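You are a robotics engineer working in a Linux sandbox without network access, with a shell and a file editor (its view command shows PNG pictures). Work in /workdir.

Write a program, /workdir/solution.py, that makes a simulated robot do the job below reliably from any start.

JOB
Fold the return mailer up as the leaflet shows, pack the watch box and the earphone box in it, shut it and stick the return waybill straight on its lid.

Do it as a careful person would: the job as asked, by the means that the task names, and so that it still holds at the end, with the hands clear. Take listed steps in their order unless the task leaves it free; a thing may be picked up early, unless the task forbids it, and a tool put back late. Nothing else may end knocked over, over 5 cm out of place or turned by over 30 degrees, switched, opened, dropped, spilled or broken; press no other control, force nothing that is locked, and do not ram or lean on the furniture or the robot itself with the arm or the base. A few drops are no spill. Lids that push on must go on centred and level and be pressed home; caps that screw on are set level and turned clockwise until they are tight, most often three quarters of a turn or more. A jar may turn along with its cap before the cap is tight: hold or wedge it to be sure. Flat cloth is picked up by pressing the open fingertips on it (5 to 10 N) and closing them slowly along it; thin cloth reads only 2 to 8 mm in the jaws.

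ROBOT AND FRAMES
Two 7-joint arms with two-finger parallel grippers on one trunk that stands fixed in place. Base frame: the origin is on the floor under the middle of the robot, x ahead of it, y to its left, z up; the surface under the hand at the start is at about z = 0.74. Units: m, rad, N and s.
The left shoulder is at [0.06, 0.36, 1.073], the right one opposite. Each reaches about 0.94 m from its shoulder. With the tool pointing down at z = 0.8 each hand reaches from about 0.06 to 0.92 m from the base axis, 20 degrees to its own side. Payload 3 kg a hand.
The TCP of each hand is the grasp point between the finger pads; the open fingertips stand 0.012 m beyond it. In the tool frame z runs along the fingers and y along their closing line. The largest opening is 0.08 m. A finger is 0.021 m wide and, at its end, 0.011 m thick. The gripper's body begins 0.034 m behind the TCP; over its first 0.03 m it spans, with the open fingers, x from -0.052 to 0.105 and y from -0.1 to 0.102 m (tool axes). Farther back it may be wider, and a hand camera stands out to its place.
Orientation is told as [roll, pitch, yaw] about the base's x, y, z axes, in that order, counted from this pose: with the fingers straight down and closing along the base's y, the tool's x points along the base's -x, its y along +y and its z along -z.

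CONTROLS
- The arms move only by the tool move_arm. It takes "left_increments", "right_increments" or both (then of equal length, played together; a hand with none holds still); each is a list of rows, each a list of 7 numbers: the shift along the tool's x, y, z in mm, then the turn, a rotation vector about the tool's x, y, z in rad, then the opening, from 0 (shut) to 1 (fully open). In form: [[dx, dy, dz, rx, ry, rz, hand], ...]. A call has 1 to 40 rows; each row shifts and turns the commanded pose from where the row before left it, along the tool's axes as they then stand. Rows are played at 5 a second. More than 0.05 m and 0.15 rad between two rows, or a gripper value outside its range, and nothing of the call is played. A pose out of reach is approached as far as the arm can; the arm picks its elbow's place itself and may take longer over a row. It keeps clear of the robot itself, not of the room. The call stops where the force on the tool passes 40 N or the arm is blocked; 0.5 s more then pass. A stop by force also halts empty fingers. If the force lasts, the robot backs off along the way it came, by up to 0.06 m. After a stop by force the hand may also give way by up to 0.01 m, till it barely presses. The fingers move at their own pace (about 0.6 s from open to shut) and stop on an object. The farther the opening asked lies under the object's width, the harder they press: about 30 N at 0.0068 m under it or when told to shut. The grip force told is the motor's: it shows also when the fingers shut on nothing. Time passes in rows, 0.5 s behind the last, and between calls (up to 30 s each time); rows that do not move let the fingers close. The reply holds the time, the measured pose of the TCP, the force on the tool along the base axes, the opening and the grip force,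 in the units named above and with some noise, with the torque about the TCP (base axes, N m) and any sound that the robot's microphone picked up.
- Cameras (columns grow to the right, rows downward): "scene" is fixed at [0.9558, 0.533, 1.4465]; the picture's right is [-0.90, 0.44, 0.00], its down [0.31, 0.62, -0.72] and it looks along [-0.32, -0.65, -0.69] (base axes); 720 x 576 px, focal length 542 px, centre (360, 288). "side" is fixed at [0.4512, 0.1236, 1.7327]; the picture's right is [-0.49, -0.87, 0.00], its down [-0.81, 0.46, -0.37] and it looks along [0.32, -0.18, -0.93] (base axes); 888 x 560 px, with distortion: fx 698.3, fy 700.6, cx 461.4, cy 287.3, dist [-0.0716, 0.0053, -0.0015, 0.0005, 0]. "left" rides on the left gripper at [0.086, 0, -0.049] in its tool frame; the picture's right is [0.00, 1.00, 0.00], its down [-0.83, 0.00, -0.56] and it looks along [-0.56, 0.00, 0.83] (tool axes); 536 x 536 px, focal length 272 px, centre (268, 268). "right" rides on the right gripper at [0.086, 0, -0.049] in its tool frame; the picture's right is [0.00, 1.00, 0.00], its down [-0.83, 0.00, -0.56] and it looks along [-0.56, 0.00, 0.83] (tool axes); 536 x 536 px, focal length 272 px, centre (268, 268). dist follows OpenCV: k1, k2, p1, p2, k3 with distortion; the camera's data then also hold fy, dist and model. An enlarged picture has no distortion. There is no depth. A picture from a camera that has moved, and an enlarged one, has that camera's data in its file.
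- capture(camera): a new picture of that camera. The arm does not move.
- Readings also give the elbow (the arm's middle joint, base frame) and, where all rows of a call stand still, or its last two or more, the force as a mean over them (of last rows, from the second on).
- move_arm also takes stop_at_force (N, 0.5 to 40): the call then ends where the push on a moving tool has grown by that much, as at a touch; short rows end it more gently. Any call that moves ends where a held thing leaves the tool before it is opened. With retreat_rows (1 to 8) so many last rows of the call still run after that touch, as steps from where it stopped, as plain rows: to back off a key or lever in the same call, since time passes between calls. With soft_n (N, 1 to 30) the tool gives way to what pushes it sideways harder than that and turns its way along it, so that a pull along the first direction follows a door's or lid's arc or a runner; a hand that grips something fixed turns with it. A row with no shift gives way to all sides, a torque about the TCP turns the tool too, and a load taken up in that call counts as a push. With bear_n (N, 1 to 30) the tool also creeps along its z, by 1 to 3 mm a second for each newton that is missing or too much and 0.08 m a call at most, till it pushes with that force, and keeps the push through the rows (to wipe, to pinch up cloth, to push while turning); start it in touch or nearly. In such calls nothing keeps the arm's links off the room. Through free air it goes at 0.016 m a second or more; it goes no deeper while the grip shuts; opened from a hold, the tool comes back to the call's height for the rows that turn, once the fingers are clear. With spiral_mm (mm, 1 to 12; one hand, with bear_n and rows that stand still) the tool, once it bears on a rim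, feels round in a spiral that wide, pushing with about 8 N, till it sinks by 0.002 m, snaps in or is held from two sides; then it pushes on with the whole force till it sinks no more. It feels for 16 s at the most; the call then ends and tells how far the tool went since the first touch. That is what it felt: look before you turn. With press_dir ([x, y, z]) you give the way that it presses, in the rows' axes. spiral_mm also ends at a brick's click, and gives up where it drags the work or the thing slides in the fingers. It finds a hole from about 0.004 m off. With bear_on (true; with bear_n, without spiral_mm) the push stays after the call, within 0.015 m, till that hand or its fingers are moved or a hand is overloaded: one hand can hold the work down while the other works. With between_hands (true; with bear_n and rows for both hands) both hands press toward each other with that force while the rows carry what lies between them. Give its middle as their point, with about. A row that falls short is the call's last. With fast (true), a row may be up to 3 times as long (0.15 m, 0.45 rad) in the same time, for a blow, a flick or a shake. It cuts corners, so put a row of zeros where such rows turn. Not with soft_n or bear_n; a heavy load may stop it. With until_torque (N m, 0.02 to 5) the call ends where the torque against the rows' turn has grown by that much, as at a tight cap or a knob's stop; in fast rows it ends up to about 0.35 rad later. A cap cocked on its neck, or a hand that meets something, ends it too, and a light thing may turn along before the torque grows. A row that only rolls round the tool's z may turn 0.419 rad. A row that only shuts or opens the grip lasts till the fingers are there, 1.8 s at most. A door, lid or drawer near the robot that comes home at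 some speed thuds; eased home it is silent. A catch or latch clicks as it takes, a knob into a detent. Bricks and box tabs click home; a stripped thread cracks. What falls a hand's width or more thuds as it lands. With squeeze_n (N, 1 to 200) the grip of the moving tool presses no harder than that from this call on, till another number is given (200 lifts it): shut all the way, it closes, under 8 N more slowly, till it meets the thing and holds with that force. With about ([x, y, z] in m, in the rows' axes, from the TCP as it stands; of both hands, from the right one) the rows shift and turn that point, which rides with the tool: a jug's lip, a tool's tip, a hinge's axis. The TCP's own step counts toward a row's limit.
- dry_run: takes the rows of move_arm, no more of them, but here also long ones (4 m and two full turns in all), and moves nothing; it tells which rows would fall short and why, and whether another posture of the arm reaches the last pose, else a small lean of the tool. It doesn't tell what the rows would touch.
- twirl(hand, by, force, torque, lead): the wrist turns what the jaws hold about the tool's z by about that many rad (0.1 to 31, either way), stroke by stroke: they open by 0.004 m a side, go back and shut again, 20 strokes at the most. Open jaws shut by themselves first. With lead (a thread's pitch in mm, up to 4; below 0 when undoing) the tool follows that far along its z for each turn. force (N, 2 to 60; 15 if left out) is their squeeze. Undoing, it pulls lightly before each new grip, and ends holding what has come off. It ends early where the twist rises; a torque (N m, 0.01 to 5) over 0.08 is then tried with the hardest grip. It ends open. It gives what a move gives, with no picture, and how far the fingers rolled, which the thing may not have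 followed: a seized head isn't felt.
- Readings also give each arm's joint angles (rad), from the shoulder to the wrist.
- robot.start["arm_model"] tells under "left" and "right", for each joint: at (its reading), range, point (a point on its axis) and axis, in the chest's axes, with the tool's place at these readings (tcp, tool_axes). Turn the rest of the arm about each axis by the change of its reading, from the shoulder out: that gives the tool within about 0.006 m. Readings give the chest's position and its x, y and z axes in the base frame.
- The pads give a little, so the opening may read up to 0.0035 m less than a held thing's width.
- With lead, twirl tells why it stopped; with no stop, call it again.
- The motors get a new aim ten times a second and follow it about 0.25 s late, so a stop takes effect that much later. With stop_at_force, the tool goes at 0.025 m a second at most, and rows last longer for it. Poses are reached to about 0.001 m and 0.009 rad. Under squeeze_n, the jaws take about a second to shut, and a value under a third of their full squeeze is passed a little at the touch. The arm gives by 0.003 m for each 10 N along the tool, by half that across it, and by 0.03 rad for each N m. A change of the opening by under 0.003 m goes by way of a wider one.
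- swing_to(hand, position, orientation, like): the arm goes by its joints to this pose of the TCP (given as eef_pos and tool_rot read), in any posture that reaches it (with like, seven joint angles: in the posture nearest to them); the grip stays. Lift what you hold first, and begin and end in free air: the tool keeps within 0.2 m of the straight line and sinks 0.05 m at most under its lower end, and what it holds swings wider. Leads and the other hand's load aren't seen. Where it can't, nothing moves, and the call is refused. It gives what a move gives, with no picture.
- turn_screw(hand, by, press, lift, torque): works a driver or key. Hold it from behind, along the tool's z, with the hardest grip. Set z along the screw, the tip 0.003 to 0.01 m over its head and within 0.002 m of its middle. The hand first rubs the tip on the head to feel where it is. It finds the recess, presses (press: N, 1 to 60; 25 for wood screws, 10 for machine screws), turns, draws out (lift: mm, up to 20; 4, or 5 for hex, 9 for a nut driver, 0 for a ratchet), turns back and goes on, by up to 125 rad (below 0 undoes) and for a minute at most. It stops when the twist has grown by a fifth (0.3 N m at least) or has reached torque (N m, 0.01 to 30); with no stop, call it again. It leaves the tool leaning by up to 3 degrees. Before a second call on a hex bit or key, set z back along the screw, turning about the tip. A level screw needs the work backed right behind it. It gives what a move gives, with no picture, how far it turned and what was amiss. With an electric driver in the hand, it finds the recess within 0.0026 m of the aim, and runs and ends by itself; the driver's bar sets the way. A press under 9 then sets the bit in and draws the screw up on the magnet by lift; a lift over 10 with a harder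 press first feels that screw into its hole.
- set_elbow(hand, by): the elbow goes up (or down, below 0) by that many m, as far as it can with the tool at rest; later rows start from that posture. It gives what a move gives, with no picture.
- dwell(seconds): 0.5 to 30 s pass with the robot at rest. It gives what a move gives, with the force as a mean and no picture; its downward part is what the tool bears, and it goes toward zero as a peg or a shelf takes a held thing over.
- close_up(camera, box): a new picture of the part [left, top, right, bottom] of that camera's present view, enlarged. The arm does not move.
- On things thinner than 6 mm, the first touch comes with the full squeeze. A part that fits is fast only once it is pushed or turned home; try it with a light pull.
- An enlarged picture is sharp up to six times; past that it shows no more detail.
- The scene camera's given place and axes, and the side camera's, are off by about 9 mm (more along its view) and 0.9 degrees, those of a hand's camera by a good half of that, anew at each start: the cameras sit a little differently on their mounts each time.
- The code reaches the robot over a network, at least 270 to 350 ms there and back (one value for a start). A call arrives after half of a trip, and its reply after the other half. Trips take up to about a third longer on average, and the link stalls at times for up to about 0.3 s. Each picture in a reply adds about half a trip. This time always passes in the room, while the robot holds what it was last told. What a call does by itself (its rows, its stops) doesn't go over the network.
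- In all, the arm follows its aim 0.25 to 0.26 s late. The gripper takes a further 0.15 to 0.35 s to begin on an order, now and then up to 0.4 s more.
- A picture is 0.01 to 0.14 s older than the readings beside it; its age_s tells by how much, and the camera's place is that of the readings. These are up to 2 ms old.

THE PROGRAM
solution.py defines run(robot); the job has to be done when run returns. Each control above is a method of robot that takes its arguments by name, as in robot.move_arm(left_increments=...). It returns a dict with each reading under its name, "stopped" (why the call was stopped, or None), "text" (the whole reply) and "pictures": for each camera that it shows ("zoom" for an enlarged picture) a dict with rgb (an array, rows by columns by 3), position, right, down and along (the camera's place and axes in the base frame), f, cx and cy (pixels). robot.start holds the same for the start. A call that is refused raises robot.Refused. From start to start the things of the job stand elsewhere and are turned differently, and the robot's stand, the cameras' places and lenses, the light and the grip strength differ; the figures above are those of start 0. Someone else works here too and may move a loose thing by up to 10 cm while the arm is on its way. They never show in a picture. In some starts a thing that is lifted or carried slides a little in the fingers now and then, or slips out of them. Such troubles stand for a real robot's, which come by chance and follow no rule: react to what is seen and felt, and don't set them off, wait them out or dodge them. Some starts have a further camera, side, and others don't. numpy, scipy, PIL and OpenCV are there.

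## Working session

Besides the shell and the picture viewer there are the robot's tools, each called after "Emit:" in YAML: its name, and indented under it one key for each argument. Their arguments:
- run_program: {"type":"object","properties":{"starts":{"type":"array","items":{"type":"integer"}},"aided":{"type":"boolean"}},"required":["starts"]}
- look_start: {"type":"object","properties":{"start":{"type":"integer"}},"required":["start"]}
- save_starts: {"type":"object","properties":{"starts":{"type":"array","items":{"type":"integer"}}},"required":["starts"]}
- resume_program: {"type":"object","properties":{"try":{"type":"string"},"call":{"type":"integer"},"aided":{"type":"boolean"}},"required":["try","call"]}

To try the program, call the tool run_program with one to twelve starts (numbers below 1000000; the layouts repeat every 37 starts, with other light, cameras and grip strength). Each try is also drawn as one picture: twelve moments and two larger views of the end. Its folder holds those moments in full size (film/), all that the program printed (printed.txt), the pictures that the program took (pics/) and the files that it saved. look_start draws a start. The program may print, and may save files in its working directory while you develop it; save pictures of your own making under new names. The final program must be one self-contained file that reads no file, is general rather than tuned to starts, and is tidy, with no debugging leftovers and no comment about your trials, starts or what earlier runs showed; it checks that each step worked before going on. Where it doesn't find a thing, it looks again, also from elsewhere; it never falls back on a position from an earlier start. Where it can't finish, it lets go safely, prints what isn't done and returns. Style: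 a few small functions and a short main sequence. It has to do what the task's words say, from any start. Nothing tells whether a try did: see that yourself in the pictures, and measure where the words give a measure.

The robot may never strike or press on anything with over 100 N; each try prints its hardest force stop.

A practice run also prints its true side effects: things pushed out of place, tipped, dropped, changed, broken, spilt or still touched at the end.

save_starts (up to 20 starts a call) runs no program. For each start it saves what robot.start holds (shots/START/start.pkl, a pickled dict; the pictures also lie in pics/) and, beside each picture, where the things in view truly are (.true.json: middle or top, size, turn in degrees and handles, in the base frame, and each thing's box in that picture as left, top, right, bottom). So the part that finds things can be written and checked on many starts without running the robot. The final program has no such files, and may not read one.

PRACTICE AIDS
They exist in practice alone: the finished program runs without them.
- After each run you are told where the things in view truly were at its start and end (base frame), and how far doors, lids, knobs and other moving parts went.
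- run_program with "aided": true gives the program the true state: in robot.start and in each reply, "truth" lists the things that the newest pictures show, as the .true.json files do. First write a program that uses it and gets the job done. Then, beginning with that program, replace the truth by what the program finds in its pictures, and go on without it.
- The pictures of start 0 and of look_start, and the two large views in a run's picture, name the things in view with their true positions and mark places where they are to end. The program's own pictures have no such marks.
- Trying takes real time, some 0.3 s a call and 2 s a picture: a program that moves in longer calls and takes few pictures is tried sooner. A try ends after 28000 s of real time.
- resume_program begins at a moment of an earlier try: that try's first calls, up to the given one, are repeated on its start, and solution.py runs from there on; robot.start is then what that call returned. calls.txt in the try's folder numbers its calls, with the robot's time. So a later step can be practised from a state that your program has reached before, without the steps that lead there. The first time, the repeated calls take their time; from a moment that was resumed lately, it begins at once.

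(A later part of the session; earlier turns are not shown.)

```bash
cd /workdir; cat src/e_fold.py
```

```text
def press_down(frame, x, y, axes, gap=80):
    """Waypoints from over the card till the fingertips press on it."""
    spot = (-10 * np.sign(axes[2, 0]), 0, 12)
    return [frame.pose((x, y, z), axes, gap, spot, rows) for z, rows in ((40, None), (10, 3), (-4, 10))] + [stay(2)]


def slide_blank(job, way):
    """Cage the flat blank between two fingers, in opposite corners of its side flaps, and slide it along a way."""
    middle = way[len(way) // 2].yaw
    facing = 180 * (sin(middle) > 0)

    def finger(diagonal, side, place, out, z, rows=None):
        flip = -1 if cos(middle + facing + 90 + 35 * diagonal - 30 * side) < -0.4 else 1
        corner, axes = (173 + 0.7 * out, -side * diagonal * (74 + out), z), hand(35 * side * diagonal - 90 * flip, 0, -5 * flip)
        return Frame(place.x, place.y, place.yaw + facing, side).pose(corner, axes, 80, (0, -45 * flip, 12), rows)

    def cost(diagonal):
        poses = [(side, finger(diagonal, side, place, 5, 0)) for side in NAME for place in way]
        return max(awkwardness(job, side, pose) for side, pose in poses) - diagonal * np.clip(way[-1].yaw - way[0].yaw, -20, 20)
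    at, rows = partial(finger, min((1, -1), key=cost)), [int(shift(*pair) / 6) + 1 for pair in zip(way, way[1:])]
    down = {side: [at(side, way[0], *step) for step in ((10, 45), (10, 20), (10, 0.8, 8), (0, 0.8, 3))] for side in NAME}
    along = {side: [at(side, place, 0, 0.8, count) for place, count in zip(way[1:], rows)]
             + [at(side, way[-1], 10, z, 3) for z in (2, 100)] for side in NAME}
    approach(job, job.mailer, {side: down[side] + along[side] for side in NAME}, 150)
    job.bot.move(down)
    job.bot.move(along)
    job.mailer.put(way[-1])


def bring_to_edge(job):
    """Slide the blank till it lies square, with its front wall jutting out over the table's edge."""
    for _ in range(6):
        way = find_way(job, job.edge + 90, (-130, 90), job.mailer.outline()[:, :2] + (0, np.clip(435 - job.edge, 0, 70)))
        frame = way[0]
        if max(job.edge + 65, 368) < frame.x < job.edge + 101 and abs(wrap(frame.yaw + 90)) < 6 and abs(frame.y - way[-1].y) < 25:
            return frame
        slide_blank(job, [place for place in way if abs(place.yaw - frame.yaw) < 52])
    raise Trouble('the blank does not get to the edge')


def raise_front_wall(job):
    """Lift the jutting wall with a finger while the other hand holds the base down."""
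    frame = bring_to_edge(job)
    side = -nearer_hand(frame)

    def finger(point, rows=None):
        return frame.on(side).pose(point, hand(90, 30), 0, (10, 0, 12), rows)

    def under(angle, rows=None):
        edge = np.array([60, -61.5 - 63 * cos(angle) - 1.5 * sin(angle), 1.5 + 63 * sin(angle) - 1.5 * cos(angle)])
        slope = max(angle, 60)
        return finger(edge + 18 * np.array([0, cos(slope), -sin(slope)]), rows)
    press = press_down(frame.on(-side), 60, 22, hand(-90, 30))
    reach = [finger((60, -140, 90)), finger((60, -137, 30)), finger((60, -134, 0), 3), under(-6, 5)]
    lift = [under(angle) for angle in range(0, 101, 5)] + [stay(4)] + [under(angle) for angle in range(85, 30, -10)]
    approach(job, job.mailer, {-side: press, side: reach + lift}, 150)
    job.bot.move({-side: press, side: reach})
    job.bot.move({side: lift + [finger((60, -135, 35)), reach[0]]})
    job.bot.move({-side: [raised(press[0], 60)]})


def raise_back_wall(job):
    """Draw the blank back on the table. One hand pins the back wall while the other swings the base up."""
    bot, way = job.bot, find_way(job, np.clip(525, job.edge + 75, job.edge + 160), (-130, 80))
    pins = {side: press_down(way[-1].on(-side), 90, 104, hand(90, -22, 15), 0) for side in NAME}
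    side = min(NAME, key=lambda side: awkwardness(job, -side, pins[side][-2]) - side * way[-1].y / 10)
    place, pin = way[-1].on(side), pins[side]

    def swung(angle):
        position, axes, gap, _ = hold_front(place, 80 + 0.38 * angle, 123 * sin(angle) + 2)
        return position + place.axes @ Y * (123 - 123 * cos(angle)), axes, gap, None
    up, down = [swung(angle) for angle in range(4, 89, 4)] + [stay(3)], [swung(angle) for angle in range(82, 9, -8)]
    bend = [hold_front(place, 82, 12), hold_front(place, 82, 0, 5, 4.5), stay(3, 0)] + [hold_front(place, angle) for angle in range(90, 126, 7)] + [stay(15), hold_front(place, 80)]
    carry(job, side, way, up + down + bend, 80)
    approach(job, job.mailer, {-side: pin}, 150)
    bot.move({-side: pin})
    NOTE(bot, 'pinned')
    bot.move({side: up + down[:5]})
    bot.move({-side: [raised(pin[0], -20, 3), raised(pin[0], 160)]})
    bot.move({side: down[5:] + bend})


def work_way(job, side):
    """The way to a place where the hands reach, and have room for, one side of the mailer."""
    x = np.clip(525 if side == LEFT else 545, job.edge + 75, job.edge + 225 + 15 * side)
    return find_way(job, x, (-80 if x > 520 else -50, 80) if side == LEFT else (-100, 90 + 1.5 * (x - 495)), SIDE_ROOM * (side == RIGHT))


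def overbend_back_wall(job):
    """Card keeps a good half of a bend, so the back wall is pressed far over to make it stand upright."""
    carry(job, job.held.side if job.held else RIGHT, work_way(job, LEFT))
    let_go(job)
    bot, frame, start = job.bot, find(job, job.mailer, {'front': 68}), job.mailer.state['back']

    def behind(angle, reach=218, off=0, rows=None):
        point = (35, 61.5 + reach * cos(angle) + off * sin(angle), 1.5 + reach * sin(angle) - off * cos(angle))
        lean = np.interp(angle, (40, 110, 132, 150), (-22, 5, 40, 36))
        return frame.pose(point, hand(-90, lean), 0, (10, 0, 12), rows)
    press = press_down(frame.on(LEFT), 210, 0, hand(0, -12))
    over = [raised(behind(start - 5, 262), 90), behind(start - 5, 262), behind(start - 3, 238), behind(start + 3, 226)]
    over += [behind(angle) for angle in np.linspace(start + 8, 125, 18)]
    flat = [behind(angle, reach, 2, 3) for angle, reach in ((131, 190), (135, 150), (139, 110), (142, 80), (146, 58))]
    away = [behind(146, 58, 2, 2), behind(138, 60, 6), behind(125, 120, 15), behind(110, 200, 15), behind(100, 230, 15), behind(80, 290)]
    approach(job, job.mailer, {LEFT: press, RIGHT: over + flat + away}, 230)
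    bot.move({LEFT: press})
    bot.move({RIGHT: over + flat})
    bot.move({RIGHT: [behind(160, 54, 2, 6), stay(3)]})
    NOTE(bot, 'flat')
    bot.wait(4)
    bot.move({RIGHT: away})
    bot.move({LEFT: [raised(press[0], 130)]})


def lifting(frame, side):
    """How the other hand lifts the mailer for work on one side. Till the first side is locked the base sags, so the hand leans back."""
    return [hold_front(frame.on(-side), *step) for step in (((70, 0), (58, 100)) if side == LEFT else ((89, 130),))]


def fold_ears(job, side):
    """Hook the back ear from under the wing, then push both ears in with the back of a finger."""
    way = work_way(job, side)
    carry(job, -side, way, lifting(way[-1], side))
    hold(job, -side, lifting(job.mailer.frame, side))
    bot, frame = job.bot, find(job, job.mailer).on(side)

    def around(angle, reach, off):
        return np.array([100 + reach * cos(angle) + off * sin(angle), 61.5 - reach * sin(angle) + off * cos(angle), 0])

    def front(angle, out=0):
        return frame.pose(around(angle, 42, 11) * [1, -1, 1] + (out, 0, 38), hand(-90, -10, -10), 80, (0, 45, 12))

    def hook(angle, out=0, back=6):
        azimuth, lean, tilt, gap, reach = (np.interp(angle, (-35, 0, 90), values) for values in (
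            (255, 215, 145), (35, 52, 46), (-5, 3, 15), (80, 80, 51), (50, 50, 40)))
        return frame.pose(around(angle, reach, 3) + (out, back, 45), hand(azimuth, lean, tilt), gap, (0, gap / 2, 8))

    def back(angle, out=0):
        sunk, azimuth = (np.interp(angle, (60, 150), values) for values in ((0, 6), (-74, -86)))
        return frame.pose(around(angle, 42, 11) + (out, sunk, 37), hand(azimuth, -28), 80, (0, 45, 12))

    bot.visit(side, [raised(hook(-35, 45, 14), 50), hook(-35, 20, 14), hook(-35, 0, 14)] + [hook(angle) for angle in range(-30, 91, 10)]
              + [stay(4)] + [hook(angle) for angle in range(75, 20, -15)] + [hook(25, 30), raised(hook(25, 75, -60), 60)], 90)
    NOTE(bot, 'hooked')
    bot.visit(side, [raised(front(-22), 50)] + [front(angle) for angle in range(-22, 159, 10)] + [stay(8)]
              + [front(angle) for angle in range(145, 60, -10)] + [front(60, 45)], 100)
    bot.visit(side, [raised(back(25, 45), 35), back(25, 30)] + [back(angle) for angle in range(25, 156, 10)] + [stay(8)]
              + [back(angle) for angle in range(145, 60, -10)] + [back(60, 35), raised(back(70, 110), 55)], 60)


def raise_side_wall(job, side):
    """The other hand lifts the mailer by its front wall so that a finger gets under the side flap."""
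    hold(job, -side, lifting(job.mailer.frame, side))
    bot, frame = job.bot, find(job, job.mailer).on(side)

    def under(angle, out=0, up=0, rows=None):
        slope = max(angle, 42)
        edge = np.array([103.3 + 130 * cos(angle) + 1.5 * sin(angle), -5, 1.5 + 130 * sin(angle) - 1.5 * cos(angle)])
        axes = hand(180 - 25 * max(angle - 30, 0) / 60, 48)
        return frame.pose(edge - 20 * np.array([cos(slope), 0, sin(slope)]) + (out, 0, up), axes, 0, (10, 0, 12), rows)
    if side == LEFT:
        reach = [under(28, 60), under(28, 15, rows=5)]
        lower = [(66, 50, under(28, rows=4)), (74, 0, under(28, rows=8)), (89, 0, under(32, rows=4))]
    else:
        reach = [under(0, 50, 110), under(0, 0, 112, 5)]
        lower = [(89, 120 * (1 - angle / 48), under(angle, 0, 120 * (1 - angle / 48), 3)) for angle in range(0, 49, 12)]
    fold = [under(angle) for angle in range(36 if side == LEFT else 52, 95, 4)] + [stay(4)]
    fold += [under(angle) for angle in range(85, 35, -9)] + [under(40, 35, 20)]
    bot.go({side: reach + fold}, 100)
    bot.move({-side: lifting(job.held, side) + [stay(2)]}, step=14)
    bot.move({side: reach})
    bot.move({-side: [hold_front(job.held, angle, up, pose[3]) for angle, up, pose in lower], side: [pose for *_, pose in lower]})
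    NOTE(bot, 'on finger')
    bot.move({side: fold})


def nudge_back_wall(job, frame, angle=89):
    """Jolts let the back wall sink open: set it upright again."""
    def behind(angle, reach=222, rows=None):
        point = (62, 63 + reach * cos(angle), 1.5 + reach * sin(angle))
        return frame.pose(point, hand(-90, 0, -15), 0, (10, 0, 12), rows)
    job.bot.visit(frame.side, [behind(58, 300), behind(58), behind(72, rows=4), behind(angle, rows=12), stay(3),
                               behind(angle - 8, rows=6), behind(angle - 10, 290)], 285)
    NOTE(job.bot, 'nudged')


def roll_side_wall(job, side):
    """One finger wraps the flap over and down, the other backs the outer wall."""
    hold(job, -side)
    bot, frame, state = job.bot, find(job, job.mailer).on(side), job.mailer.state
    if side == LEFT:
        nudge_back_wall(job, frame)

    def finger(x, z, gap, tilt, rows=None):
        return frame.pose((x, -4, z), hand(-90, -6, tilt), gap, (0, gap / 2, 12), rows)
    upright = [finger(x, z, 10, -22) for x, z in ((250, 100), (246, 74), (226, 58))]
    upright += [finger(116 + 108 * cos(angle), 1.5 + 108 * sin(angle), np.interp(angle, (48, 72), (10, 45)), -20) for angle in range(30, 91, 6)]
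    over = [finger(x, z, 45, tilt, 2) for x, z, tilt in ((104, 108, -17), (92, 104, -20), (80, 98, -23), (72, 88, -25), (67, 76, -25))]
    curled = [finger(*step, 4) for step in ((150, 120, 80, -42), (112, 92, 80, -42), (92, 97, 72, -42), (76, 92, 60, -38), (67, 76, 45, -25))]
    down = [finger(x, z, gap, tilt, 3) for x, z, gap, tilt in (
        (66, 64, 45, -22), (67, 52, 42, -16), (73, 40, 35, -10), (82, 32, 26, -6), (89, 30, 18, -3))]
    bot.visit(side, (curled if state.get(('inner', side), 0) > 35 else upright + over) + [stay(2)] + down + [stay(2), astride(frame, 30, 4, 18)], 110)
    state.update({('outer', side): 50, ('top', side): 38, ('inner', side): 71})
    NOTE(bot, 'down')
    seat_tabs(bot, frame)
    if job.eyes.share('card', frame.point(list(product((120, 130, 140), (-30, 0, 30), [0]))), NAME[side]) > 0.5:
        raise Trouble('the wall has sprung open again')
    state.update({('outer', side): 90, ('top', side): 81, ('inner', side): 98, ('front ear', side): 90, ('back ear', side): 90})


def astride(frame, z, rows, gap=0, x=0, y=0):
    return frame.pose((100 + x, y - 4, z), hand(-90), gap, rows=rows)


def seat_tabs(bot, frame):
    """With the fingers lightly astride the double wall, rub the palm on it till its tabs click into the base."""
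    at = partial(astride, frame)
    press = [at(30, 4), stay(7), at(13, 8), stay(4)]
    rub = [at(11, 3, 0, *shift) for shift in ((1.5, 0), (-1.5, 0), (0, 3), (0, -3), (0, 0))] + [stay(4)]
    for squeeze, path in product((6, 4, 9), (press, rub)):
        bot.move({frame.side: path}, squeeze_n=squeeze)
        NOTE(bot, f'pressed {squeeze} {frame.local(bot.pose(frame.side)[0])[2] - 12:.1f} grip {bot.read(frame.side, "gripper_force")}')
        if 'click' in bot.last['text']:
            break
    bot.move({frame.side: [at(26, 3), stay(4, 30), at(30, 3, 30), at(140, None, 30)]}, squeeze_n=200)
```

```bash
cd /workdir; cat src/f_shut.py src/m.py src/z_dev.py; cat mk
```

```text
def make_room(job):
    """Take the tray to where the hands can get at the boxes, the feeder and its lid."""
    x = max(505, job.edge + 55)
    carry(job, LEFT, find_way(job, x, (-150, 40 - 4.5 * (x - 505)), rim(oblong(380, 300))))
    let_go(job)


def fetch_path(job, box, onward):
    """Down on a box with the left hand, up and onward with it; the hand faces the way that suits it better."""
    def path(azimuth):
        around = place.pose((0, 0, 7), hand(azimuth), 80, rows=6)
        x, y, _ = job.mailer.frame.local(around[0])
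        lifted = [(position, around[1], 0, 6) for position in (around[0] + 100 * Z, job.mailer.frame.point((min(x, -280), y, 107)))]
        return [raised(around, 70), around, stay(4, 0)] + lifted + onward
    place = find(job, box)
    return min(map(path, (0, 180)), key=lambda path: awkwardness(job, LEFT, path[1]) / 100 - job.bot.best_posture(LEFT, path)[0])


def draw_nearer(job, box, waypoint):
    """Draw a box toward the shoulder under the fingertips if it lies too far out for a grip; tells whether it did."""
    position, axes, _, _ = waypoint
    out = job.bot.arm[LEFT].outward(position)
    excess = max(np.linalg.norm(out) - 760, beyond_back(job, position + HAND_OUTLINE @ axes.T) - 5)
    if excess > 0:
        path = press_down(Frame(*position[:2], 0, z=TABLE + box.size[2]), 0, 0, hand(180, -12), 20)
        near = path[-2][0] - out / out[0] * (excess + 15)
        path += [(near, None, None, 15), (near + 80 * Z, None, None, 6)]
        approach(job, box, {LEFT: path}, 270)
        job.bot.move({LEFT: path})
    return excess > 0


def pack(job, box):
    """The first box goes on the base and the second across it, with the hand tilted clear of the lid."""
    make_room(job)
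    bot, frame = job.bot, find(job, job.mailer)
    point, azimuth, tilt = ((0, 5, 31), -90, 0) if box is job.boxes[0] else ((0, -7, 69), 180, -25)
    _, near, over, drop = onward = [frame.pose(at, hand(azimuth, 0, tilt * part), 0, (0, 0, 9))
                                    for at, part in (((-280, -30, 110), 0), ((-190, -35, 110), 0.6), ((0, -22, 110), 1), (point, 1))]
    path = fetch_path(job, box, onward)
    if draw_nearer(job, box, path[1]):
        path = fetch_path(job, box, onward)
    approach(job, box, {LEFT: path}, 270)
    bot.move({LEFT: path[:3]})
    if abs(bot.width(LEFT) - box.size[1]) > 6:
        raise Trouble(f'the {box.name} is not in the jaws')
    bot.move({LEFT: path[3:5]})
    approach(job, job.mailer, {LEFT: onward}, 100)
    bot.move({LEFT: [near, over, raised(drop, 15, 5), raised(drop, 0, 4), stay(2)]}, step=30)
    NOTE(bot, 'lowered')
    bot.move({LEFT: [stay(4, box.size[1] + 8), (over[0], None, None, 6), (frame.point((-60, -90, 200)), None, None, None)]})


def lid_frame(frame, pitch=-4):
    """Origin on the lid's crease, z up the lid, which is pitched from upright toward the front."""
    return frame.moved((0, 66, 64.3), pitch)


def fold_tuck(job):
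    """Pinch the tuck flap from above and turn it down toward the front."""
    hold(job, LEFT)
    frame = find(job, job.mailer)

    def pinch(angle, gap=0, out=0, rows=None):
        return lid_frame(frame).moved((0, 0, 120), angle).pose((55, 0, 36 + out), hand(180, 50), gap, rows=rows)
    turning = [pinch(angle) for angle in range(8, 97, 8)] + [stay(8)] + [pinch(angle) for angle in range(88, 47, -8)]
    job.bot.visit(RIGHT, [pinch(0, 60, 50), pinch(0, 60, 0, 4), stay(4, 0)] + turning + [stay(3, 40), pinch(48, 40, 50)], 285)


def fold_wing(job, side):
    """One finger wraps the wing over, the other backs the lid; a squeeze makes the fold stay."""
    hold(job, -side, inset=60 * (side == LEFT))
    frame = find(job, job.mailer).on(side)

    def finger(x, y, gap, tilt, rows=None):
        return lid_frame(frame).pose((92 + x, y, 68), hand(180, 72, tilt), gap, (0, -gap / 2, 12), rows)
    wrap = [finger(*step, 2) for step in ((44, 14, 45, 17), (43, 0, 45, 17), (40, -11, 45, 20), (33, -23, 45, 23), (24, -31, 48, 25),
                                          (12, -36, 48, 25), (0, -37, 47, 22), (-12, -35, 42, 16), (-24, -28, 33, 10), (-30, -18, 22, 5))]
    flat = [finger(-31, -4.5, 6, 0, 4), stay(20, 0)]
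    job.bot.visit(side, [finger(95, 28, 45, 17), finger(44, 28, 45, 17, 4)] + wrap + flat, 250)
    job.bot.move({side: [finger(-31, -10, 17, 0, 3)] + wrap[:4:-1] + [finger(60, -40, 60, 20, 6)]})


def shut_lid(job):
    """With a finger on the lid and one on the tuck flap, bend the flap in and lead it down behind the front wall."""
    let_go(job)
    bot, side = job.bot, nearer_hand(find(job, job.mailer))
    frame = job.mailer.frame.on(side)

    def tips(pitch, bend, back, front):
        lid = lid_frame(frame.moved((0, -min(pitch / 3, 5), 0)), pitch)
        return frame.local(lid.point((0, 1.5, 120 - back))), frame.local(lid.moved((0, 0, 120), bend).point((0, 1.5, front)))

    def astride(pitch, bend, back, rows):
        behind, ahead = tips(pitch, bend, back, 32)
        _, y, z = behind - ahead
        return frame.pose((behind + ahead) / 2, hand(0, 0, np.degrees(np.arctan2(z, y))), np.hypot(y, z), rows=rows)

    def push(pitch, rows):
        return frame.pose(tips(pitch, 90, 42, 0)[0], hand(0), 80, (0, -40, 12), rows)
    catch = astride(6, 50, 13, 10)
    catch = [(catch[0] - 55 * catch[1][:, 2], *catch[1:]), catch, stay(2)]
    bend = [astride(*step, 4) for step in ((7, 66, 20), (8, 85, 30), (9, 102, 38), (10, 114, 42))] + [stay(2)]
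    lead = [astride(pitch, 114, 42, 2) for pitch in range(14, 70, 5)] + [stay(2)]
    home = [push(70, 8), push(80, 5), push(90, 8), push(94, 4), stay(4)]
    approach(job, job.mailer, {side: catch + bend + lead + home}, 245)
    bot.move({side: catch + bend})
    NOTE(bot, 'bent')
    bot.move({side: lead})
    NOTE(bot, 'entered')
    bot.move({side: home})
    bot.move({side: [raised(home[2], 15, 5), raised(home[2], 100)]})


def scoop(place, azimuth, angle, gap, rows=None, out=0):
    """The pose whose lower finger bears the waybill's end, turned up by an angle about its first bend."""
    axes = hand(azimuth, 0, (90 - SLOPE) * cos(azimuth)) @ turn(Y, 50)
    return place.pose((0, -20 - 31 * cos(angle) - out, 31 * sin(angle)), axes, gap, (0, -np.sign(axes[2, 1]) * gap / 2, -2), rows)


def peel_path(label, azimuth):
    label = label.moved((0, 0, FEEDER))
    reach = [raised(scoop(label, azimuth, 0, 36, out=25), 30), scoop(label, azimuth, -10, 36, 3, 25), scoop(label, azimuth, -10, 36, 4)]
    lift = [scoop(label, azimuth, angle, 36 - angle / 3, 2) for angle in np.linspace(0, SLOPE, 5)]
    peel = [scoop(label.moved(shift), azimuth, SLOPE, 0, rows) for shift, rows in (((0, -25, 50), 10), ((0, -25, 170), 6))]
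    return reach + lift + [scoop(label, azimuth, SLOPE, 0, 6), stay(4)] + peel


def lay_path(frame, azimuth):
    def held(angle, up, gap=0, rows=2, out=0):
        shift = (0, 76.5 - 4 * (1 - angle / (SLOPE + 6)) - 71 * cos(angle), 66 + 71 * sin(angle) + up)
        return scoop(frame.moved(shift), azimuth, SLOPE, gap, rows, out)
    down = [held(SLOPE + 6, 45), held(SLOPE + 6, 0, rows=6)] + [held(angle, 1) for angle in np.linspace(SLOPE, 0, 8)]
    return down + [stay(3), held(0, 1, 24, 5), held(0, 1, 24, 10, 35), held(0, 80, 24, 5, 45)]


def stick_waybill(job):
    """Pinch the waybill's jutting end, peel it off and lay it on the lid, far end first."""
    bot, frame, label = job.bot, find(job, job.mailer), find(job, job.waybill)
    azimuth = max((0, 180), key=lambda way: min(bot.best_posture(RIGHT, path)[0] for path in (peel_path(label, way), lay_path(frame, way))))
    peel, lay = peel_path(label, azimuth), lay_path(frame, azimuth)
    approach(job, job.waybill, {RIGHT: peel}, 150)
    bot.move({RIGHT: peel[:-2]})
    NOTE(bot, 'pinched'); LAB(job, label)
    bot.move({RIGHT: peel[-2:]})
    NOTE(bot, 'peeled'); LAB(job, label)
    bot.go({RIGHT: lay}, 190)
    LAB(job, frame)
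    bot.move({RIGHT: lay})
    NOTE(bot, 'laid'); LAB(job, frame)


def press_waybill(job):
    """Dab along the waybill with the fingertips."""
    lid = find(job, job.mailer).moved((0, 1.5, 66))
    dabs = [lid.pose((0, y, z), hand(0), 0, rows=rows) for y in (20, 40, 0, -20, -40)
            for z, rows in ((14 + 16 * (y == -40), 2), (-4.5, 4), (-4.5, 2), (14, 2))]
    path = [raised(dabs[0], 40)] + dabs + [raised(dabs[-1], 80)]
    approach(job, job.mailer, {RIGHT: path}, 150)
    job.bot.move({RIGHT: path})
    NOTE(job.bot, 'stuck'); LAB(job, lid)


def folded(folds, share=0.75):
    """A check that the pictures show some folds near the angles at which they should rest."""
    def check(job):
        find(job, job.mailer, folds)
        return all(job.mailer.state[fold] > share * angle for fold, angle in folds.items() if angle)
    return check


def packed(job, box):
    frame = find(job, job.mailer)
    inside = Thing(box.name, (box.colour[0], 'card'), box.size, z=3 + 18 * job.boxes.index(box))
    inside.put(frame)
    job.eyes.track(inside)
    DEV_PACKED(job, inside)
    if Match(job.eyes.views, inside).agreement() > 0.6 and (abs(frame.local(inside.solids()[0])[:, :2]) < (98, 64)).all():
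        box.state = inside.state
    return 'z' in box.state


def steps(job):
    """Each step of the job as its name, its action and the check that it has worked."""
    yield 'finding the things', survey, None
    yield 'raising the front wall', raise_front_wall, folded({'front': 46})
    yield 'creasing the back wall', raise_back_wall, folded({'back': 32})
    yield 'raising the back wall', overbend_back_wall, folded({'back': 80, 'lid': 0})
    for side, name in NAME.items():
        yield f'folding the {name} ears', partial(fold_ears, side=side), folded({('front ear', side): 80, ('back ear', side): 80})
        yield f'raising the {name} wall', partial(raise_side_wall, side=side), folded({('outer', side): 42})
        yield f'locking the {name} wall', partial(roll_side_wall, side=side), None
    for box in job.boxes:
        yield f'packing the {box.name}', partial(pack, box=box), partial(packed, box=box)
    yield 'folding the tuck flap', fold_tuck, folded({'tuck': 47})
    for side in (RIGHT, LEFT):
        yield f'folding the {NAME[side]} wing', partial(fold_wing, side=side), folded({('wing', side): 100})
    yield 'shutting the lid', shut_lid, folded({'lid': 90, 'tuck': 88}, 0.9)
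    yield 'laying the waybill on the lid', stick_waybill, None
    yield 'pressing the waybill on', press_waybill, None


def attempt(job, action, check):
    for _ in range(4):
        try:
            action(job)
            if not check or check(job):
                return True
        except Trouble as trouble:
            REPORT(job, trouble)
            back_off(job)
    return False


def run(robot):
    job = Job(robot)
    todo = DEV_START(job, list(steps(job)))
    while todo and DEV_STEP(job, todo[0][0]) and attempt(job, *todo[0][1:]):
        todo.pop(0)
    back_off(job)
    with suppress(Trouble):
        park(job)
    if todo:
        print('Not done:', ', '.join(name for name, _, _ in todo))
    DEV_END(job)
import pickle, base64, traceback, builtins, time as _time
_OUT = []
def print(*a):
    line = ' '.join(map(str, a)); _OUT.append(line)
    if line.startswith(('TROUBLE', 'Not done', 'FAILED', 'stopped', 'SUM')): builtins.print(line[:150])
np.set_printoptions(precision=1, suppress=True, linewidth=220)
TRUTH, SEEN, TRACKS, STATES, LOG, DEV = {}, {}, [], {}, [], {'n': 0, 't': 0, 'quiet': False}
KEY = {'front wall': 'front', 'back wall': 'back', 'lid': 'lid', 'tuck flap': 'tuck'}
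KEY.update({f'{n} {a}': (b, s) for s, n in NAME.items() for a, b in (('front ear', 'front ear'), ('back ear', 'back ear'), ('lid wing', 'wing'), ('outer wall', 'outer'), ('wall top', 'top'), ('inner wall', 'inner'))})
def short(k): return k if isinstance(k, str) else 'LR'[k[1] > 0] + k[0].replace('ront ', '').replace('ack ', '')
class Spy:
    def __init__(s, robot): s.robot, s.start, s.Refused = robot, robot.start, robot.Refused; s.note(robot.start)
    def note(s, r):
        DEV['t'] = r.get('time') or DEV['t']
        for t in r.get('truth') or []:
            n = t['name'].replace('return mailer ', ''); t['t'] = DEV['t']; TRUTH[n] = t
            if n in ('label feeder', 'watch box', 'earphone box'):
                p = np.r_[np.array(t['centre']) * 1000, t['yaw']]; old = SEEN.setdefault(n, p)
                if (np.linalg.norm(p[:3] - old[:3]) > 8 or abs((p[3] - old[3] + 90) % 180 - 90) > 8) and p[2] < 780 and t['tilt'] < 100:
                    print(f"   ~ {DEV['t']:.0f}s {n} moved", old, '->', p); SEEN[n] = p
    def __getattr__(s, name):
        def call(**k):
            DEV['n'] += 1; r = getattr(s.robot, name)(**k); s.note(r)
            if r.get('stopped') and name != 'capture': print(f"   ! {DEV['t']:.0f}s #{DEV['n']}", r['stopped'][:200])
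            if name != 'capture':
                extra = [l for l in r['text'].split('\n') if l.strip() and not re.match(r'(time|left_|right_|chest|stopped|truth)', l)]
                LOG.append((DEV['n'], DEV['t'], {**{a: b for a, b in r.items() if a not in ('pictures', 'text')}, 'call': name, 'args': k, 'extra': extra}))
                for l in extra:
                    if re.search('short|click|thud|crack', l) and not r.get('stopped'): print(f"   > {DEV['t']:.0f}s #{DEV['n']}", l[:260])
            return r
        return call
def angles(now=True):
    return {KEY[n]: t['now'] for n, t in TRUTH.items() if n in KEY and (not now or DEV['t'] - t['t'] < 0.01 + now)}
def NOTE(bot, tag=''):
    if 'return mailer' not in TRUTH: return
    t = TRUTH['return mailer']
    print(f"  {DEV['t']:.0f}s {tag} |", ' '.join(f'{short(k)}={v:.0f}' for k, v in angles(1e-3).items() if abs(v) > 4), '| M', np.array(t['centre']) * 1000 - [0, 0, 741], t['yaw'], t['tilt'],
          '| F', *(np.linalg.norm(bot.force(s)).round() for s in NAME), f'w {bot.width(LEFT):.1f} {bot.width(RIGHT):.1f}')
def LAB(job, F):
    job.eyes.look()
    if 'return waybill' not in TRUTH: return
    t = TRUTH['return waybill']; print('   label', F.local(np.array(t['centre']) * 1000), t['yaw'] - F.yaw, t['tilt'], f"age {DEV['t'] - t['t']:.0f}")
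    record(job.eyes, job.waybill, dict(job.waybill.state), (), 'lab', tcp=job.bot.pose(RIGHT))
def record(eyes, thing, before, folds, kind, **k):
    TRACKS.append(dict(n=DEV['n'], t=DEV['t'], views=[(v.camera, v.call, v.balls) for v in eyes.views], mounts={c: m.copy() for c, m in eyes.mounts.items()}, tables=eyes.tables, name=thing.name, colour=thing.colour, size=thing.size,
                       before=before, folds=folds, after=dict(thing.state), truth=dict(TRUTH), kind=kind, **k))
def miss(thing):
    t = TRUTH.get({'mailer': 'return mailer', 'waybill': 'return waybill'}.get(thing.name, thing.name))
    if not t: return None
    per = 360 if thing.name == 'mailer' else 180
    return np.array([thing.state['x'] - t['centre'][0] * 1000, thing.state['y'] - t['centre'][1] * 1000, (thing.state['yaw'] - t['yaw'] + per / 2) % per - per / 2])
_track, _moved, _view = Eyes.track, Eyes.moved, Eyes.view
def dev_view(eyes, camera, picture):
    v = _view(eyes, camera, picture); DEV[camera] = v.call = DEV.get(camera, -1) + 1; v.balls = np.vstack([eyes.bot.follow(side, None)[2][0] for side in NAME]); return v
def dev_track(eyes, thing, folds=()):
    before, t0 = dict(thing.state), _time.process_time(); ok = _track(eyes, thing, folds); record(eyes, thing, before, folds, 'track', ok=ok); e = miss(thing)
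    if e is None:
        if folds or not ok: print(f"  {DEV['t']:.0f}s see {thing.name}", ok, np.array([thing.state[k] for k in POSE]), ' '.join(f'{short(k)}={v:.0f}' for k, v in thing.state.items() if k in Mailer.PANELS))
        return ok
    A = angles(8) if thing.name == 'mailer' else {}
    bad = ' '.join(f'{short(k)}={thing.state.get(k, 0):.0f}/{v:.0f}' for k, v in A.items() if abs(thing.state.get(k, 0) - v) > 9 or k in folds)
    if folds or not ok or abs(e).max() > 2.5: print(f"  {DEV['t']:.0f}s see {thing.name}", '' if ok else 'NOT FOUND', 'err', e, bad, f'cpu {_time.process_time() - t0:.1f}')
    if CHEAT and (abs(e).max() > 5 or not ok) and not thing.state.get('z', 0) % 75:
        print('   CHEAT pose'); ok = True
        for k, d in zip(POSE, e): thing.state[k] -= d
    for k, v in A.items():
        if CHEAT and abs(thing.state.get(k, 0) - v) > 18: print('   CHEAT', short(k), round(thing.state.get(k, 0)), v); thing.state[k] = v
    return ok
def dev_moved(eyes, thing):
    before = dict(thing.state); m = _moved(eyes, thing); record(eyes, thing, before, (), 'moved', ok=m); e = miss(thing)
    if e is not None:
        true = np.hypot(*e[:2]) + 2 * abs(e[2])
        if m or true > 9: print(f"  {DEV['t']:.0f}s moved? {thing.name}", m, 'true', e)
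        if CHEAT and (m and true < 8 or not m and true > 16): print('   CHEAT moved'); return not m
    return m
Eyes.view, Eyes.track, Eyes.moved = dev_view, dev_track, dev_moved
def REPORT(job, trouble):
    print(f"TROUBLE {DEV['t']:.0f}s #{DEV['n']}", trouble, [f'{f.name}:{f.lineno}' for f in traceback.extract_tb(trouble.__traceback__)][1:]); NOTE(job.bot, 'at trouble')
    DEV['troubles'] = DEV.get('troubles', 0) + 1
    if DEV['troubles'] > MAX_TROUBLES: raise Stop()
def DEV_PACKED(job, inside): print('   packed?', inside.name, job.mailer.frame.local(inside.frame.origin), round(inside.frame.yaw - job.mailer.frame.yaw), round(Match(job.eyes.views, inside).agreement(), 2))
class Stop(Exception): pass
def DEV_START(job, todo):
    if RESUME:
        for t, s in zip([job.mailer, job.waybill] + job.boxes, RESUME['things']): t.state = s
        job.edge, job.held = RESUME['edge'], RESUME['held'] and Frame(*RESUME['held']); job.bot.aim, job.bot.gap = RESUME['aim'], RESUME['gap']
        job.eyes.mounts, job.eyes.tables, job.eyes.moment = RESUME['mounts'], RESUME['tables'], None
        todo = todo[[n for n, _, _ in todo].index(RESUME['step']):]
    return todo
def DEV_STEP(job, name):
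    print(f"== {DEV['t']:.0f}s #{DEV['n']} {name}", *([np.array([job.mailer.state[k] for k in POSE]), job.edge] if job.edge else []))
    h = job.held
    STATES[DEV['n']] = dict(step=name, things=[dict(t.state) for t in [job.mailer, job.waybill] + job.boxes], edge=job.edge, held=h and (h.x, h.y, h.yaw, h.side), aim=dict(job.bot.aim), gap=dict(job.bot.gap),
                            mounts={c: m.copy() for c, m in job.eyes.mounts.items()}, tables=job.eyes.tables, model=job.bot.robot.start['arm_model'])
    if name == STOP_AT: raise Stop()
    return True
def DEV_END(job): NOTE(job.bot, 'end')
def dev_run(robot):
    if RESUME: robot.start.setdefault('arm_model', RESUME['model']); robot.start['pictures'] = {}; DEV['n'] = RESUME['n']
    try: _run(Spy(robot))
    except Stop: print('stopped')
    finally: pickle.dump(dict(tracks=TRACKS, states=STATES, log=LOG), open('dev.pkl', 'wb')); open('dev.txt', 'w').write('\n'.join(_OUT) + '\n')
#!/usr/bin/env python3
"""mk [cheat=1] [stop='name'] [troubles=6] [resume=run:call]"""
import sys,glob,pickle,base64,subprocess
o=dict(a.split('=',1) for a in sys.argv[1:]); W='/workdir/'
s=''.join(open(f).read() for f in sorted(glob.glob(W+'src/[a-y]_*.py'))+[W+'src/m.py',W+'src/z_dev.py'])
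r='None'
if 'resume' in o:
    run,n=o['resume'].split(':'); st=pickle.load(open(glob.glob(W+f'runs/{run}/dev.pkl')[0],'rb'))['states'][int(n)]; st['n']=int(n); print('resume at',st['step'])
    r=f"pickle.loads(base64.b64decode({base64.b64encode(pickle.dumps(st))!r}))"
s+=f"CHEAT, STOP_AT, MAX_TROUBLES, RESUME = {int(o.get('cheat',0))}, {o.get('stop')!r}, {int(o.get('troubles',99))}, {r}\n_run, run = run, dev_run\n"
if 'probe' in o: s+=open(o['probe']).read()
open(W+'solution.py','w').write(s); subprocess.run([sys.executable,'-c','import solution'],cwd=W)
```

```bash
cd /workdir; cat runs/066_start21/dev.txt | cut -c1-330
```

```text
== 0s #0 finding the things
  14s see earphone box  err [ 2.4 -3.3  2.3]  cpu 0.8
== 14s #10 raising the front wall [557.1  43.  -90.4] 435.0
  14s see earphone box  err [ 2.4 -3.   6. ]  cpu 0.7
   CHEAT pose
  74s see earphone box  err [ 2.5 -3.2 -0.9]  cpu 0.8
  113s see earphone box  err [ 3.2 -2.9 -1.1]  cpu 0.7
  156s see earphone box  err [ 1.9 -3.1  0.7]  cpu 0.8
  193s see mailer  err [-0.3 -0.5  0.3] front=35/36 cpu 1.3
== 193s #76 creasing the back wall [545.7   3.5 -90.7] 435.0
  193s see earphone box  err [ 2.1 -3.2  1.3]  cpu 0.7
  251s pinned | front=77 | M [526. -10.   2.] -90.0 1 | F 17.0 1.0 w 0.0 2.9
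  280s see mailer  err [ 0.1 -1.   0. ] back=26/30 cpu 1.1
== 280s #110 raising the back wall [525.1 -12.  -90. ] 435.0
  280s see earphone box  err [ 3.7 -2.7  0.2]  cpu 0.7
  300s see mailer  err [ 0.1 -0.5  0. ] front=66/67 cpu 1.4
  336s flat | Rbear=-14 Lbear=-14 back=144 front=66 | M [516. -10.   0.] -92.0 0 | F 23.0 21.0 w 79.7 0.0
  354s see mailer  err [ 1.2 -1.2 -0.2]  cpu 1.4
== 354s #142 folding the left ears [516.2 -11.2 -92.2] 435.0
  354s see earphone box  err [ 2.9 -1.1 -0.6]  cpu 0.6
  408s hooked | Rbear=-7 back=82 front=88 | M [516. -13.   3.] -92.0 1 | F 1.0 1.0 w 72.4 2.7
  453s see mailer  err [ 0.8 -2.1  0.1] Lbear=78/70 Lfear=80/88 cpu 1.7
== 453s #180 raising the left wall [516.8 -15.1 -91.9] 435.0
  511s on finger | Rbear=-7 Linner=8 Ltop=8 Louter=24 Lbear=70 Lfear=88 front=88 | M [518. -14.   2.] -92.0 1 | F 1.0 1.0 w 0.0 2.7
  526s see mailer  err [ 0.3 -1.9  0.7]  cpu 1.8
== 526s #211 locking the left wall [518.3 -15.9 -91.3] 435.0
  544s nudged | Rbear=-7 Lfear=88 back=84 front=88 | M [517. -14.   1.] -92.0 0 | F 0.0 1.0 w 0.0 2.7
  570s down | Linner=112 Ltop=53 Louter=90 Lbear=90 Lfear=90 back=81 front=88 | M [517. -13.   1.] -91.0 0 | F 4.0 3.0 w 18.6 2.7
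  577s pressed 6 21.1 grip 6.5 | Linner=118 Ltop=62 Louter=90 Lbear=90 Lfear=90 back=82 front=89 | M [518. -15.   1.] -92.0 0 | F 21.0 3.0 w 9.1 2.7
  581s pressed 6 18.8 grip 6.9 | Linner=104 Ltop=76 Louter=90 Lbear=90 Lfear=90 back=84 front=89 | M [518. -16.   1.] -92.0 0 | F 20.0 4.0 w 9.6 2.7
   > 587s #226 heard: click, click
  587s pressed 4 18.7 grip 5.8 | Linner=100 Ltop=80 Louter=90 Lbear=90 Lfear=90 back=84 front=89 | M [518. -15.   1.] -92.0 0 | F 17.0 3.0 w 10.0 2.7
== 591s #231 folding the right ears [518.3 -15.9 -91.3] 435.0
  603s see mailer  err [-21.8  -4.5  11.2] back=43/84 front=101/88 lid=48/0 cpu 1.3
   CHEAT pose
   CHEAT back 43 83.9
   CHEAT lid 48 0.5
  603s see earphone box  err [ 4.  -1.6  3.7]  cpu 0.5
  668s hooked | Linner=101 Ltop=79 Louter=90 Lbear=90 back=84 front=88 | M [545. 141.   1.] -90.0 1 | F 1.0 1.0 w 2.7 72.4
  709s see mailer  err [-0.6 -0.6  0.3] Rbear=80/83 Rfear=80/87 cpu 1.6
== 709s #281 raising the right wall [544.4 140.4 -89.7] 435.0
  732s on finger | Rinner=6 Rtop=7 Router=42 Rbear=83 Linner=101 Ltop=78 Rfear=87 Louter=90 Lbear=90 front=88 | M [545. 141.   1.] -90.0 0 | F 2.0 1.0 w 2.7 0.0
  745s see mailer  err [ 0.2 -2.1  0.5] Router=42/41 cpu 1.7
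== 745s #291 locking the right wall [544.2 139.9 -89.5] 435.0
  778s down | Rinner=74 Rtop=90 Router=89 Rbear=89 Linner=101 Ltop=78 Rfear=90 Louter=90 Lbear=90 front=88 | M [543. 138.   1.] -91.0 0 | F 7.0 8.0 w 2.7 19.7
  783s pressed 6 20.2 grip 7.2 | Rinner=80 Rtop=86 Router=89 Rbear=89 Linner=101 Ltop=78 Rfear=90 Louter=90 Lbear=90 back=84 front=88 | M [543. 139.   0.] -90.0 0 | F 6.0 15.0 w 2.7 20.7
  788s pressed 6 18.9 grip 7.5 | Rinner=81 Rtop=85 Router=89 Rbear=89 Linner=101 Ltop=78 Rfear=90 Louter=90 Lbear=90 back=84 front=88 | M [543. 139.   1.] -91.0 0 | F 6.0 17.0 w 2.7 20.9
  793s pressed 4 19.6 grip 4.1 | Rinner=83 Rtop=84 Router=89 Rbear=89 Linner=101 Ltop=78 Rfear=90 Louter=90 Lbear=90 back=84 front=88 | M [543. 138.   0.] -91.0 0 | F 6.0 13.0 w 2.7 20.6
  798s pressed 4 19.0 grip 4.1 | Rinner=83 Rtop=84 Router=89 Rbear=89 Linner=101 Ltop=78 Rfear=90 Louter=90 Lbear=90 back=84 front=88 | M [543. 139.   0.] -91.0 0 | F 5.0 17.0 w 2.7 20.7
  804s pressed 9 20.6 grip 9.1 | Rinner=89 Rtop=80 Router=89 Rbear=89 Linner=101 Ltop=78 Rfear=90 Louter=90 Lbear=90 back=84 front=88 | M [543. 139.   0.] -91.0 0 | F 5.0 15.0 w 2.7 18.3
  808s pressed 9 19.6 grip 8.4 | Rinner=89 Rtop=80 Router=89 Rbear=89 Linner=101 Ltop=78 Rfear=90 Louter=90 Lbear=90 back=84 front=88 | M [543. 139.   0.] -91.0 0 | F 5.0 16.0 w 2.7 18.2
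TROUBLE 812s #311 the wall has sprung open again ['roll_side_wall:1025']
  812s at trouble | Rinner=56 Rtop=52 Router=51 Rbear=83 Linner=101 Ltop=78 Rfear=88 Louter=90 Lbear=90 front=89 | M [544. 139.   3.] -90.0 1 | F 1.0 1.0 w 2.7 29.8
  893s down | Rinner=96 Rtop=75 Router=89 Rbear=89 Linner=101 Ltop=78 Rfear=90 Louter=90 Lbear=90 front=88 | M [539. 140.   1.] -90.0 0 | F 3.0 3.0 w 2.8 18.8
  899s pressed 6 20.2 grip 5.2 | Rinner=101 Rtop=72 Router=89 Rbear=90 Linner=101 Ltop=78 Rfear=90 Louter=90 Lbear=90 back=84 front=88 | M [539. 140.   0.] -90.0 0 | F 4.0 17.0 w 2.8 14.5
  904s pressed 6 19.5 grip 5.6 | Rinner=102 Rtop=72 Router=89 Rbear=90 Linner=101 Ltop=78 Rfear=90 Louter=90 Lbear=90 back=84 front=88 | M [540. 141.   0.] -90.0 0 | F 3.0 17.0 w 2.8 14.4
  909s pressed 4 20.3 grip 4.5 | Rinner=102 Rtop=71 Router=90 Rbear=90 Linner=101 Ltop=78 Rfear=90 Louter=90 Lbear=90 back=84 front=88 | M [539. 140.   0.] -91.0 0 | F 4.0 15.0 w 2.8 14.4
  914s pressed 4 19.3 grip 4.7 | Rinner=102 Rtop=72 Router=90 Rbear=90 Linner=101 Ltop=78 Rfear=90 Louter=90 Lbear=90 back=84 front=88 | M [540. 141.   0.] -90.0 0 | F 0.0 17.0 w 2.8 14.3
  919s pressed 9 20.8 grip 7.3 | Rinner=105 Rtop=70 Router=90 Rbear=90 Linner=101 Ltop=78 Rfear=90 Louter=90 Lbear=90 back=84 front=88 | M [539. 140.   0.] -91.0 0 | F 4.0 17.0 w 2.8 12.7
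  924s pressed 9 20.0 grip 8.1 | Rinner=105 Rtop=70 Router=90 Rbear=90 Linner=101 Ltop=78 Rfear=90 Louter=90 Lbear=90 back=84 front=88 | M [540. 141.   0.] -90.0 0 | F 1.0 19.0 w 2.8 12.6
== 928s #359 packing the earphone box [540.3 140.5 -89.8] 435.0
   > 932s #360 right hand out of reach, approached as far as the arm can: row 1 (row 1: the arm would meet the other arm; short by 0.034 m and 0.0 rad)
TROUBLE 932s #360 an arm fell short ['pack:1080', 'make_room:1049', 'find_way:741', 'find:690', 'park:680', 'go:347', 'move:266']
  932s at trouble | Rinner=103 Rtop=76 Router=90 Rbear=90 Linner=101 Ltop=78 Rfear=90 Louter=90 Lbear=90 front=88 | M [540. 141.   1.] -90.0 0 | F 2.0 1.0 w 2.8 30.1
   > 934s #361 right hand out of reach, approached as far as the arm can: row 4 (row 4: the arm would meet the other arm; short by 0.012 m and 0.0 rad)
  986s see earphone box  err [ 4.4 -1.7 -1.6]  cpu 0.7
   ~ 1012s earphone box moved [ 827.  243.  749. -148.] -> [ 795.  248.  749. -148.]
  1016s see earphone box  err [ 2.7 -2.5  2.6]  cpu 0.7
   ~ 1052s earphone box moved [ 795.  248.  749. -148.] -> [509.  21. 766. 180.]
  1052s lowered | Rinner=103 Rtop=76 Router=90 Rbear=90 Linner=101 Ltop=78 Louter=90 Lbear=90 Lfear=90 back=84 front=88 | M [504.  21.   0.] -90.0 0 | F 1.0 0.0 w 51.3 80.1
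   ~ 1056s earphone box moved [509.  21. 766. 180.] -> [ 509.   21.  752. -180.]
  1060s see earphone box  err [  1.4   0.6 -19.5]  cpu 0.7
   packed? earphone box [-1.4  6.4  0. ] 70 0.7
== 1060s #417 packing the watch box [504.   20.2 -90. ] 435.0
  1105s lowered | Rinner=103 Rtop=76 Router=90 Linner=101 Ltop=78 Rfear=90 Louter=90 Lfear=90 back=84 front=88 | M [504.  21.   0.] -90.0 0 | F 0.0 0.0 w 49.2 80.1
   ~ 1109s watch box moved [499. 354. 749.  91.] -> [501.  20. 770.  90.]
  1112s see watch box  err [ 0.6  3.1 -1.2]  cpu 0.8
   packed? watch box [-2.4 -1.7  0. ] -1 0.81
== 1112s #441 folding the tuck flap [503.3  20.7 -90.1] 435.0
  1171s see mailer  err [-1.  -0.7  0.2] tuck=44/46 cpu 2.2
== 1171s #464 folding the right wing [503.   20.3 -89.8] 435.0
  1216s see mailer  err [-1.4 -1.1  0.2] Rwing=108/103 cpu 2.2
== 1216s #473 folding the left wing [502.6  19.9 -89.8] 435.0
  1298s see mailer  err [ 3.4 -1.7  3. ] Rwing=106/87 Lwing=110/103 cpu 2.3
   CHEAT Rwing 106 87.4
== 1298s #506 shutting the lid [507.4  18.3 -87. ] 435.0
  1338s bent | Rinner=100 Rtop=79 Rbear=90 Linner=103 Ltop=76 Rwing=87 Lwing=103 back=90 front=88 lid=10 tuck=110 | M [504.  20.   0.] -90.0 0 | F 5.0 0.0 w 44.4 80.1
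   ! 1339s #522 stopped in row 4 (left hand): the held thing left the tool; the commanded pose is now the measured one
  1345s entered | Rinner=100 Rtop=79 Ltop=76 Rfear=90 Rwing=88 Lfear=90 Lwing=103 back=91 front=88 lid=68 tuck=110 | M [506.  20.   0.] -89.0 0 | F 4.0 0.0 w 44.6 80.1
  1360s see mailer  err [-2.4 -1.2  0. ] lid=88/91 tuck=88/88 cpu 3.3
== 1360s #531 laying the waybill on the lid [498.6  18.8 -89. ] 435.0
  1388s pinched | Rinner=100 Rtop=79 Router=90 Ltop=76 Rfear=90 Rwing=89 back=91 lid=91 | M [501.  20.   0.] -89.0 0 | F 0.0 3.0 w 80.0 0.5
   label [ -2.1  -5.5 100. ] -0.3576102303761388 48 age 0
  1394s peeled | Rinner=100 Rtop=79 Router=90 Linner=103 Ltop=76 Rfear=90 Louter=90 Rwing=89 Lfear=90 | M [501.  20.   0.] -89.0 0 | F 1.0 0.0 w 80.0 0.5
   label [ -3.3 -39.9 227. ] -0.3576102303761388 62 age 0
   label [ -0.7  26.9 156. ] -0.024966634199927284 62 age 0
  1414s laid | Rinner=100 Rtop=79 Router=90 Linner=103 Ltop=76 Rfear=90 Louter=90 Lfear=90 Lwing=103 back=91 front=84 lid=91 tuck=88 | M [501.  20.   0.] -89.0 0 | F 1.0 2.0 w 80.0 24.5
   label [-2.3 -4.  64. ] 0.9750333658000727 2 age 0
== 1414s #557 pressing the waybill on [499.1  18.8 -89. ] 435.0
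  1424s see mailer  err [-2.8 -1.4  0.1]  cpu 2.6
  1448s stuck | Rinner=100 Rtop=79 Router=90 Linner=103 Ltop=76 Rfear=90 Louter=90 Rwing=89 Lfear=90 back=90 front=84 lid=92 tuck=88 | M [501.  20.   0.] -89.0 0 | F 1.0 1.0 w 80.0 0.1
   label [-3.4 -2.6 -2. ] 0.8647371059951183 2 age 0
  1456s end | Rinner=100 Rtop=79 Router=90 Linner=103 Ltop=76 Rfear=90 Louter=90 Rwing=89 Lfear=90 | M [501.  20.   0.] -89.0 0 | F 1.0 1.0 w 80.0 79.9
```

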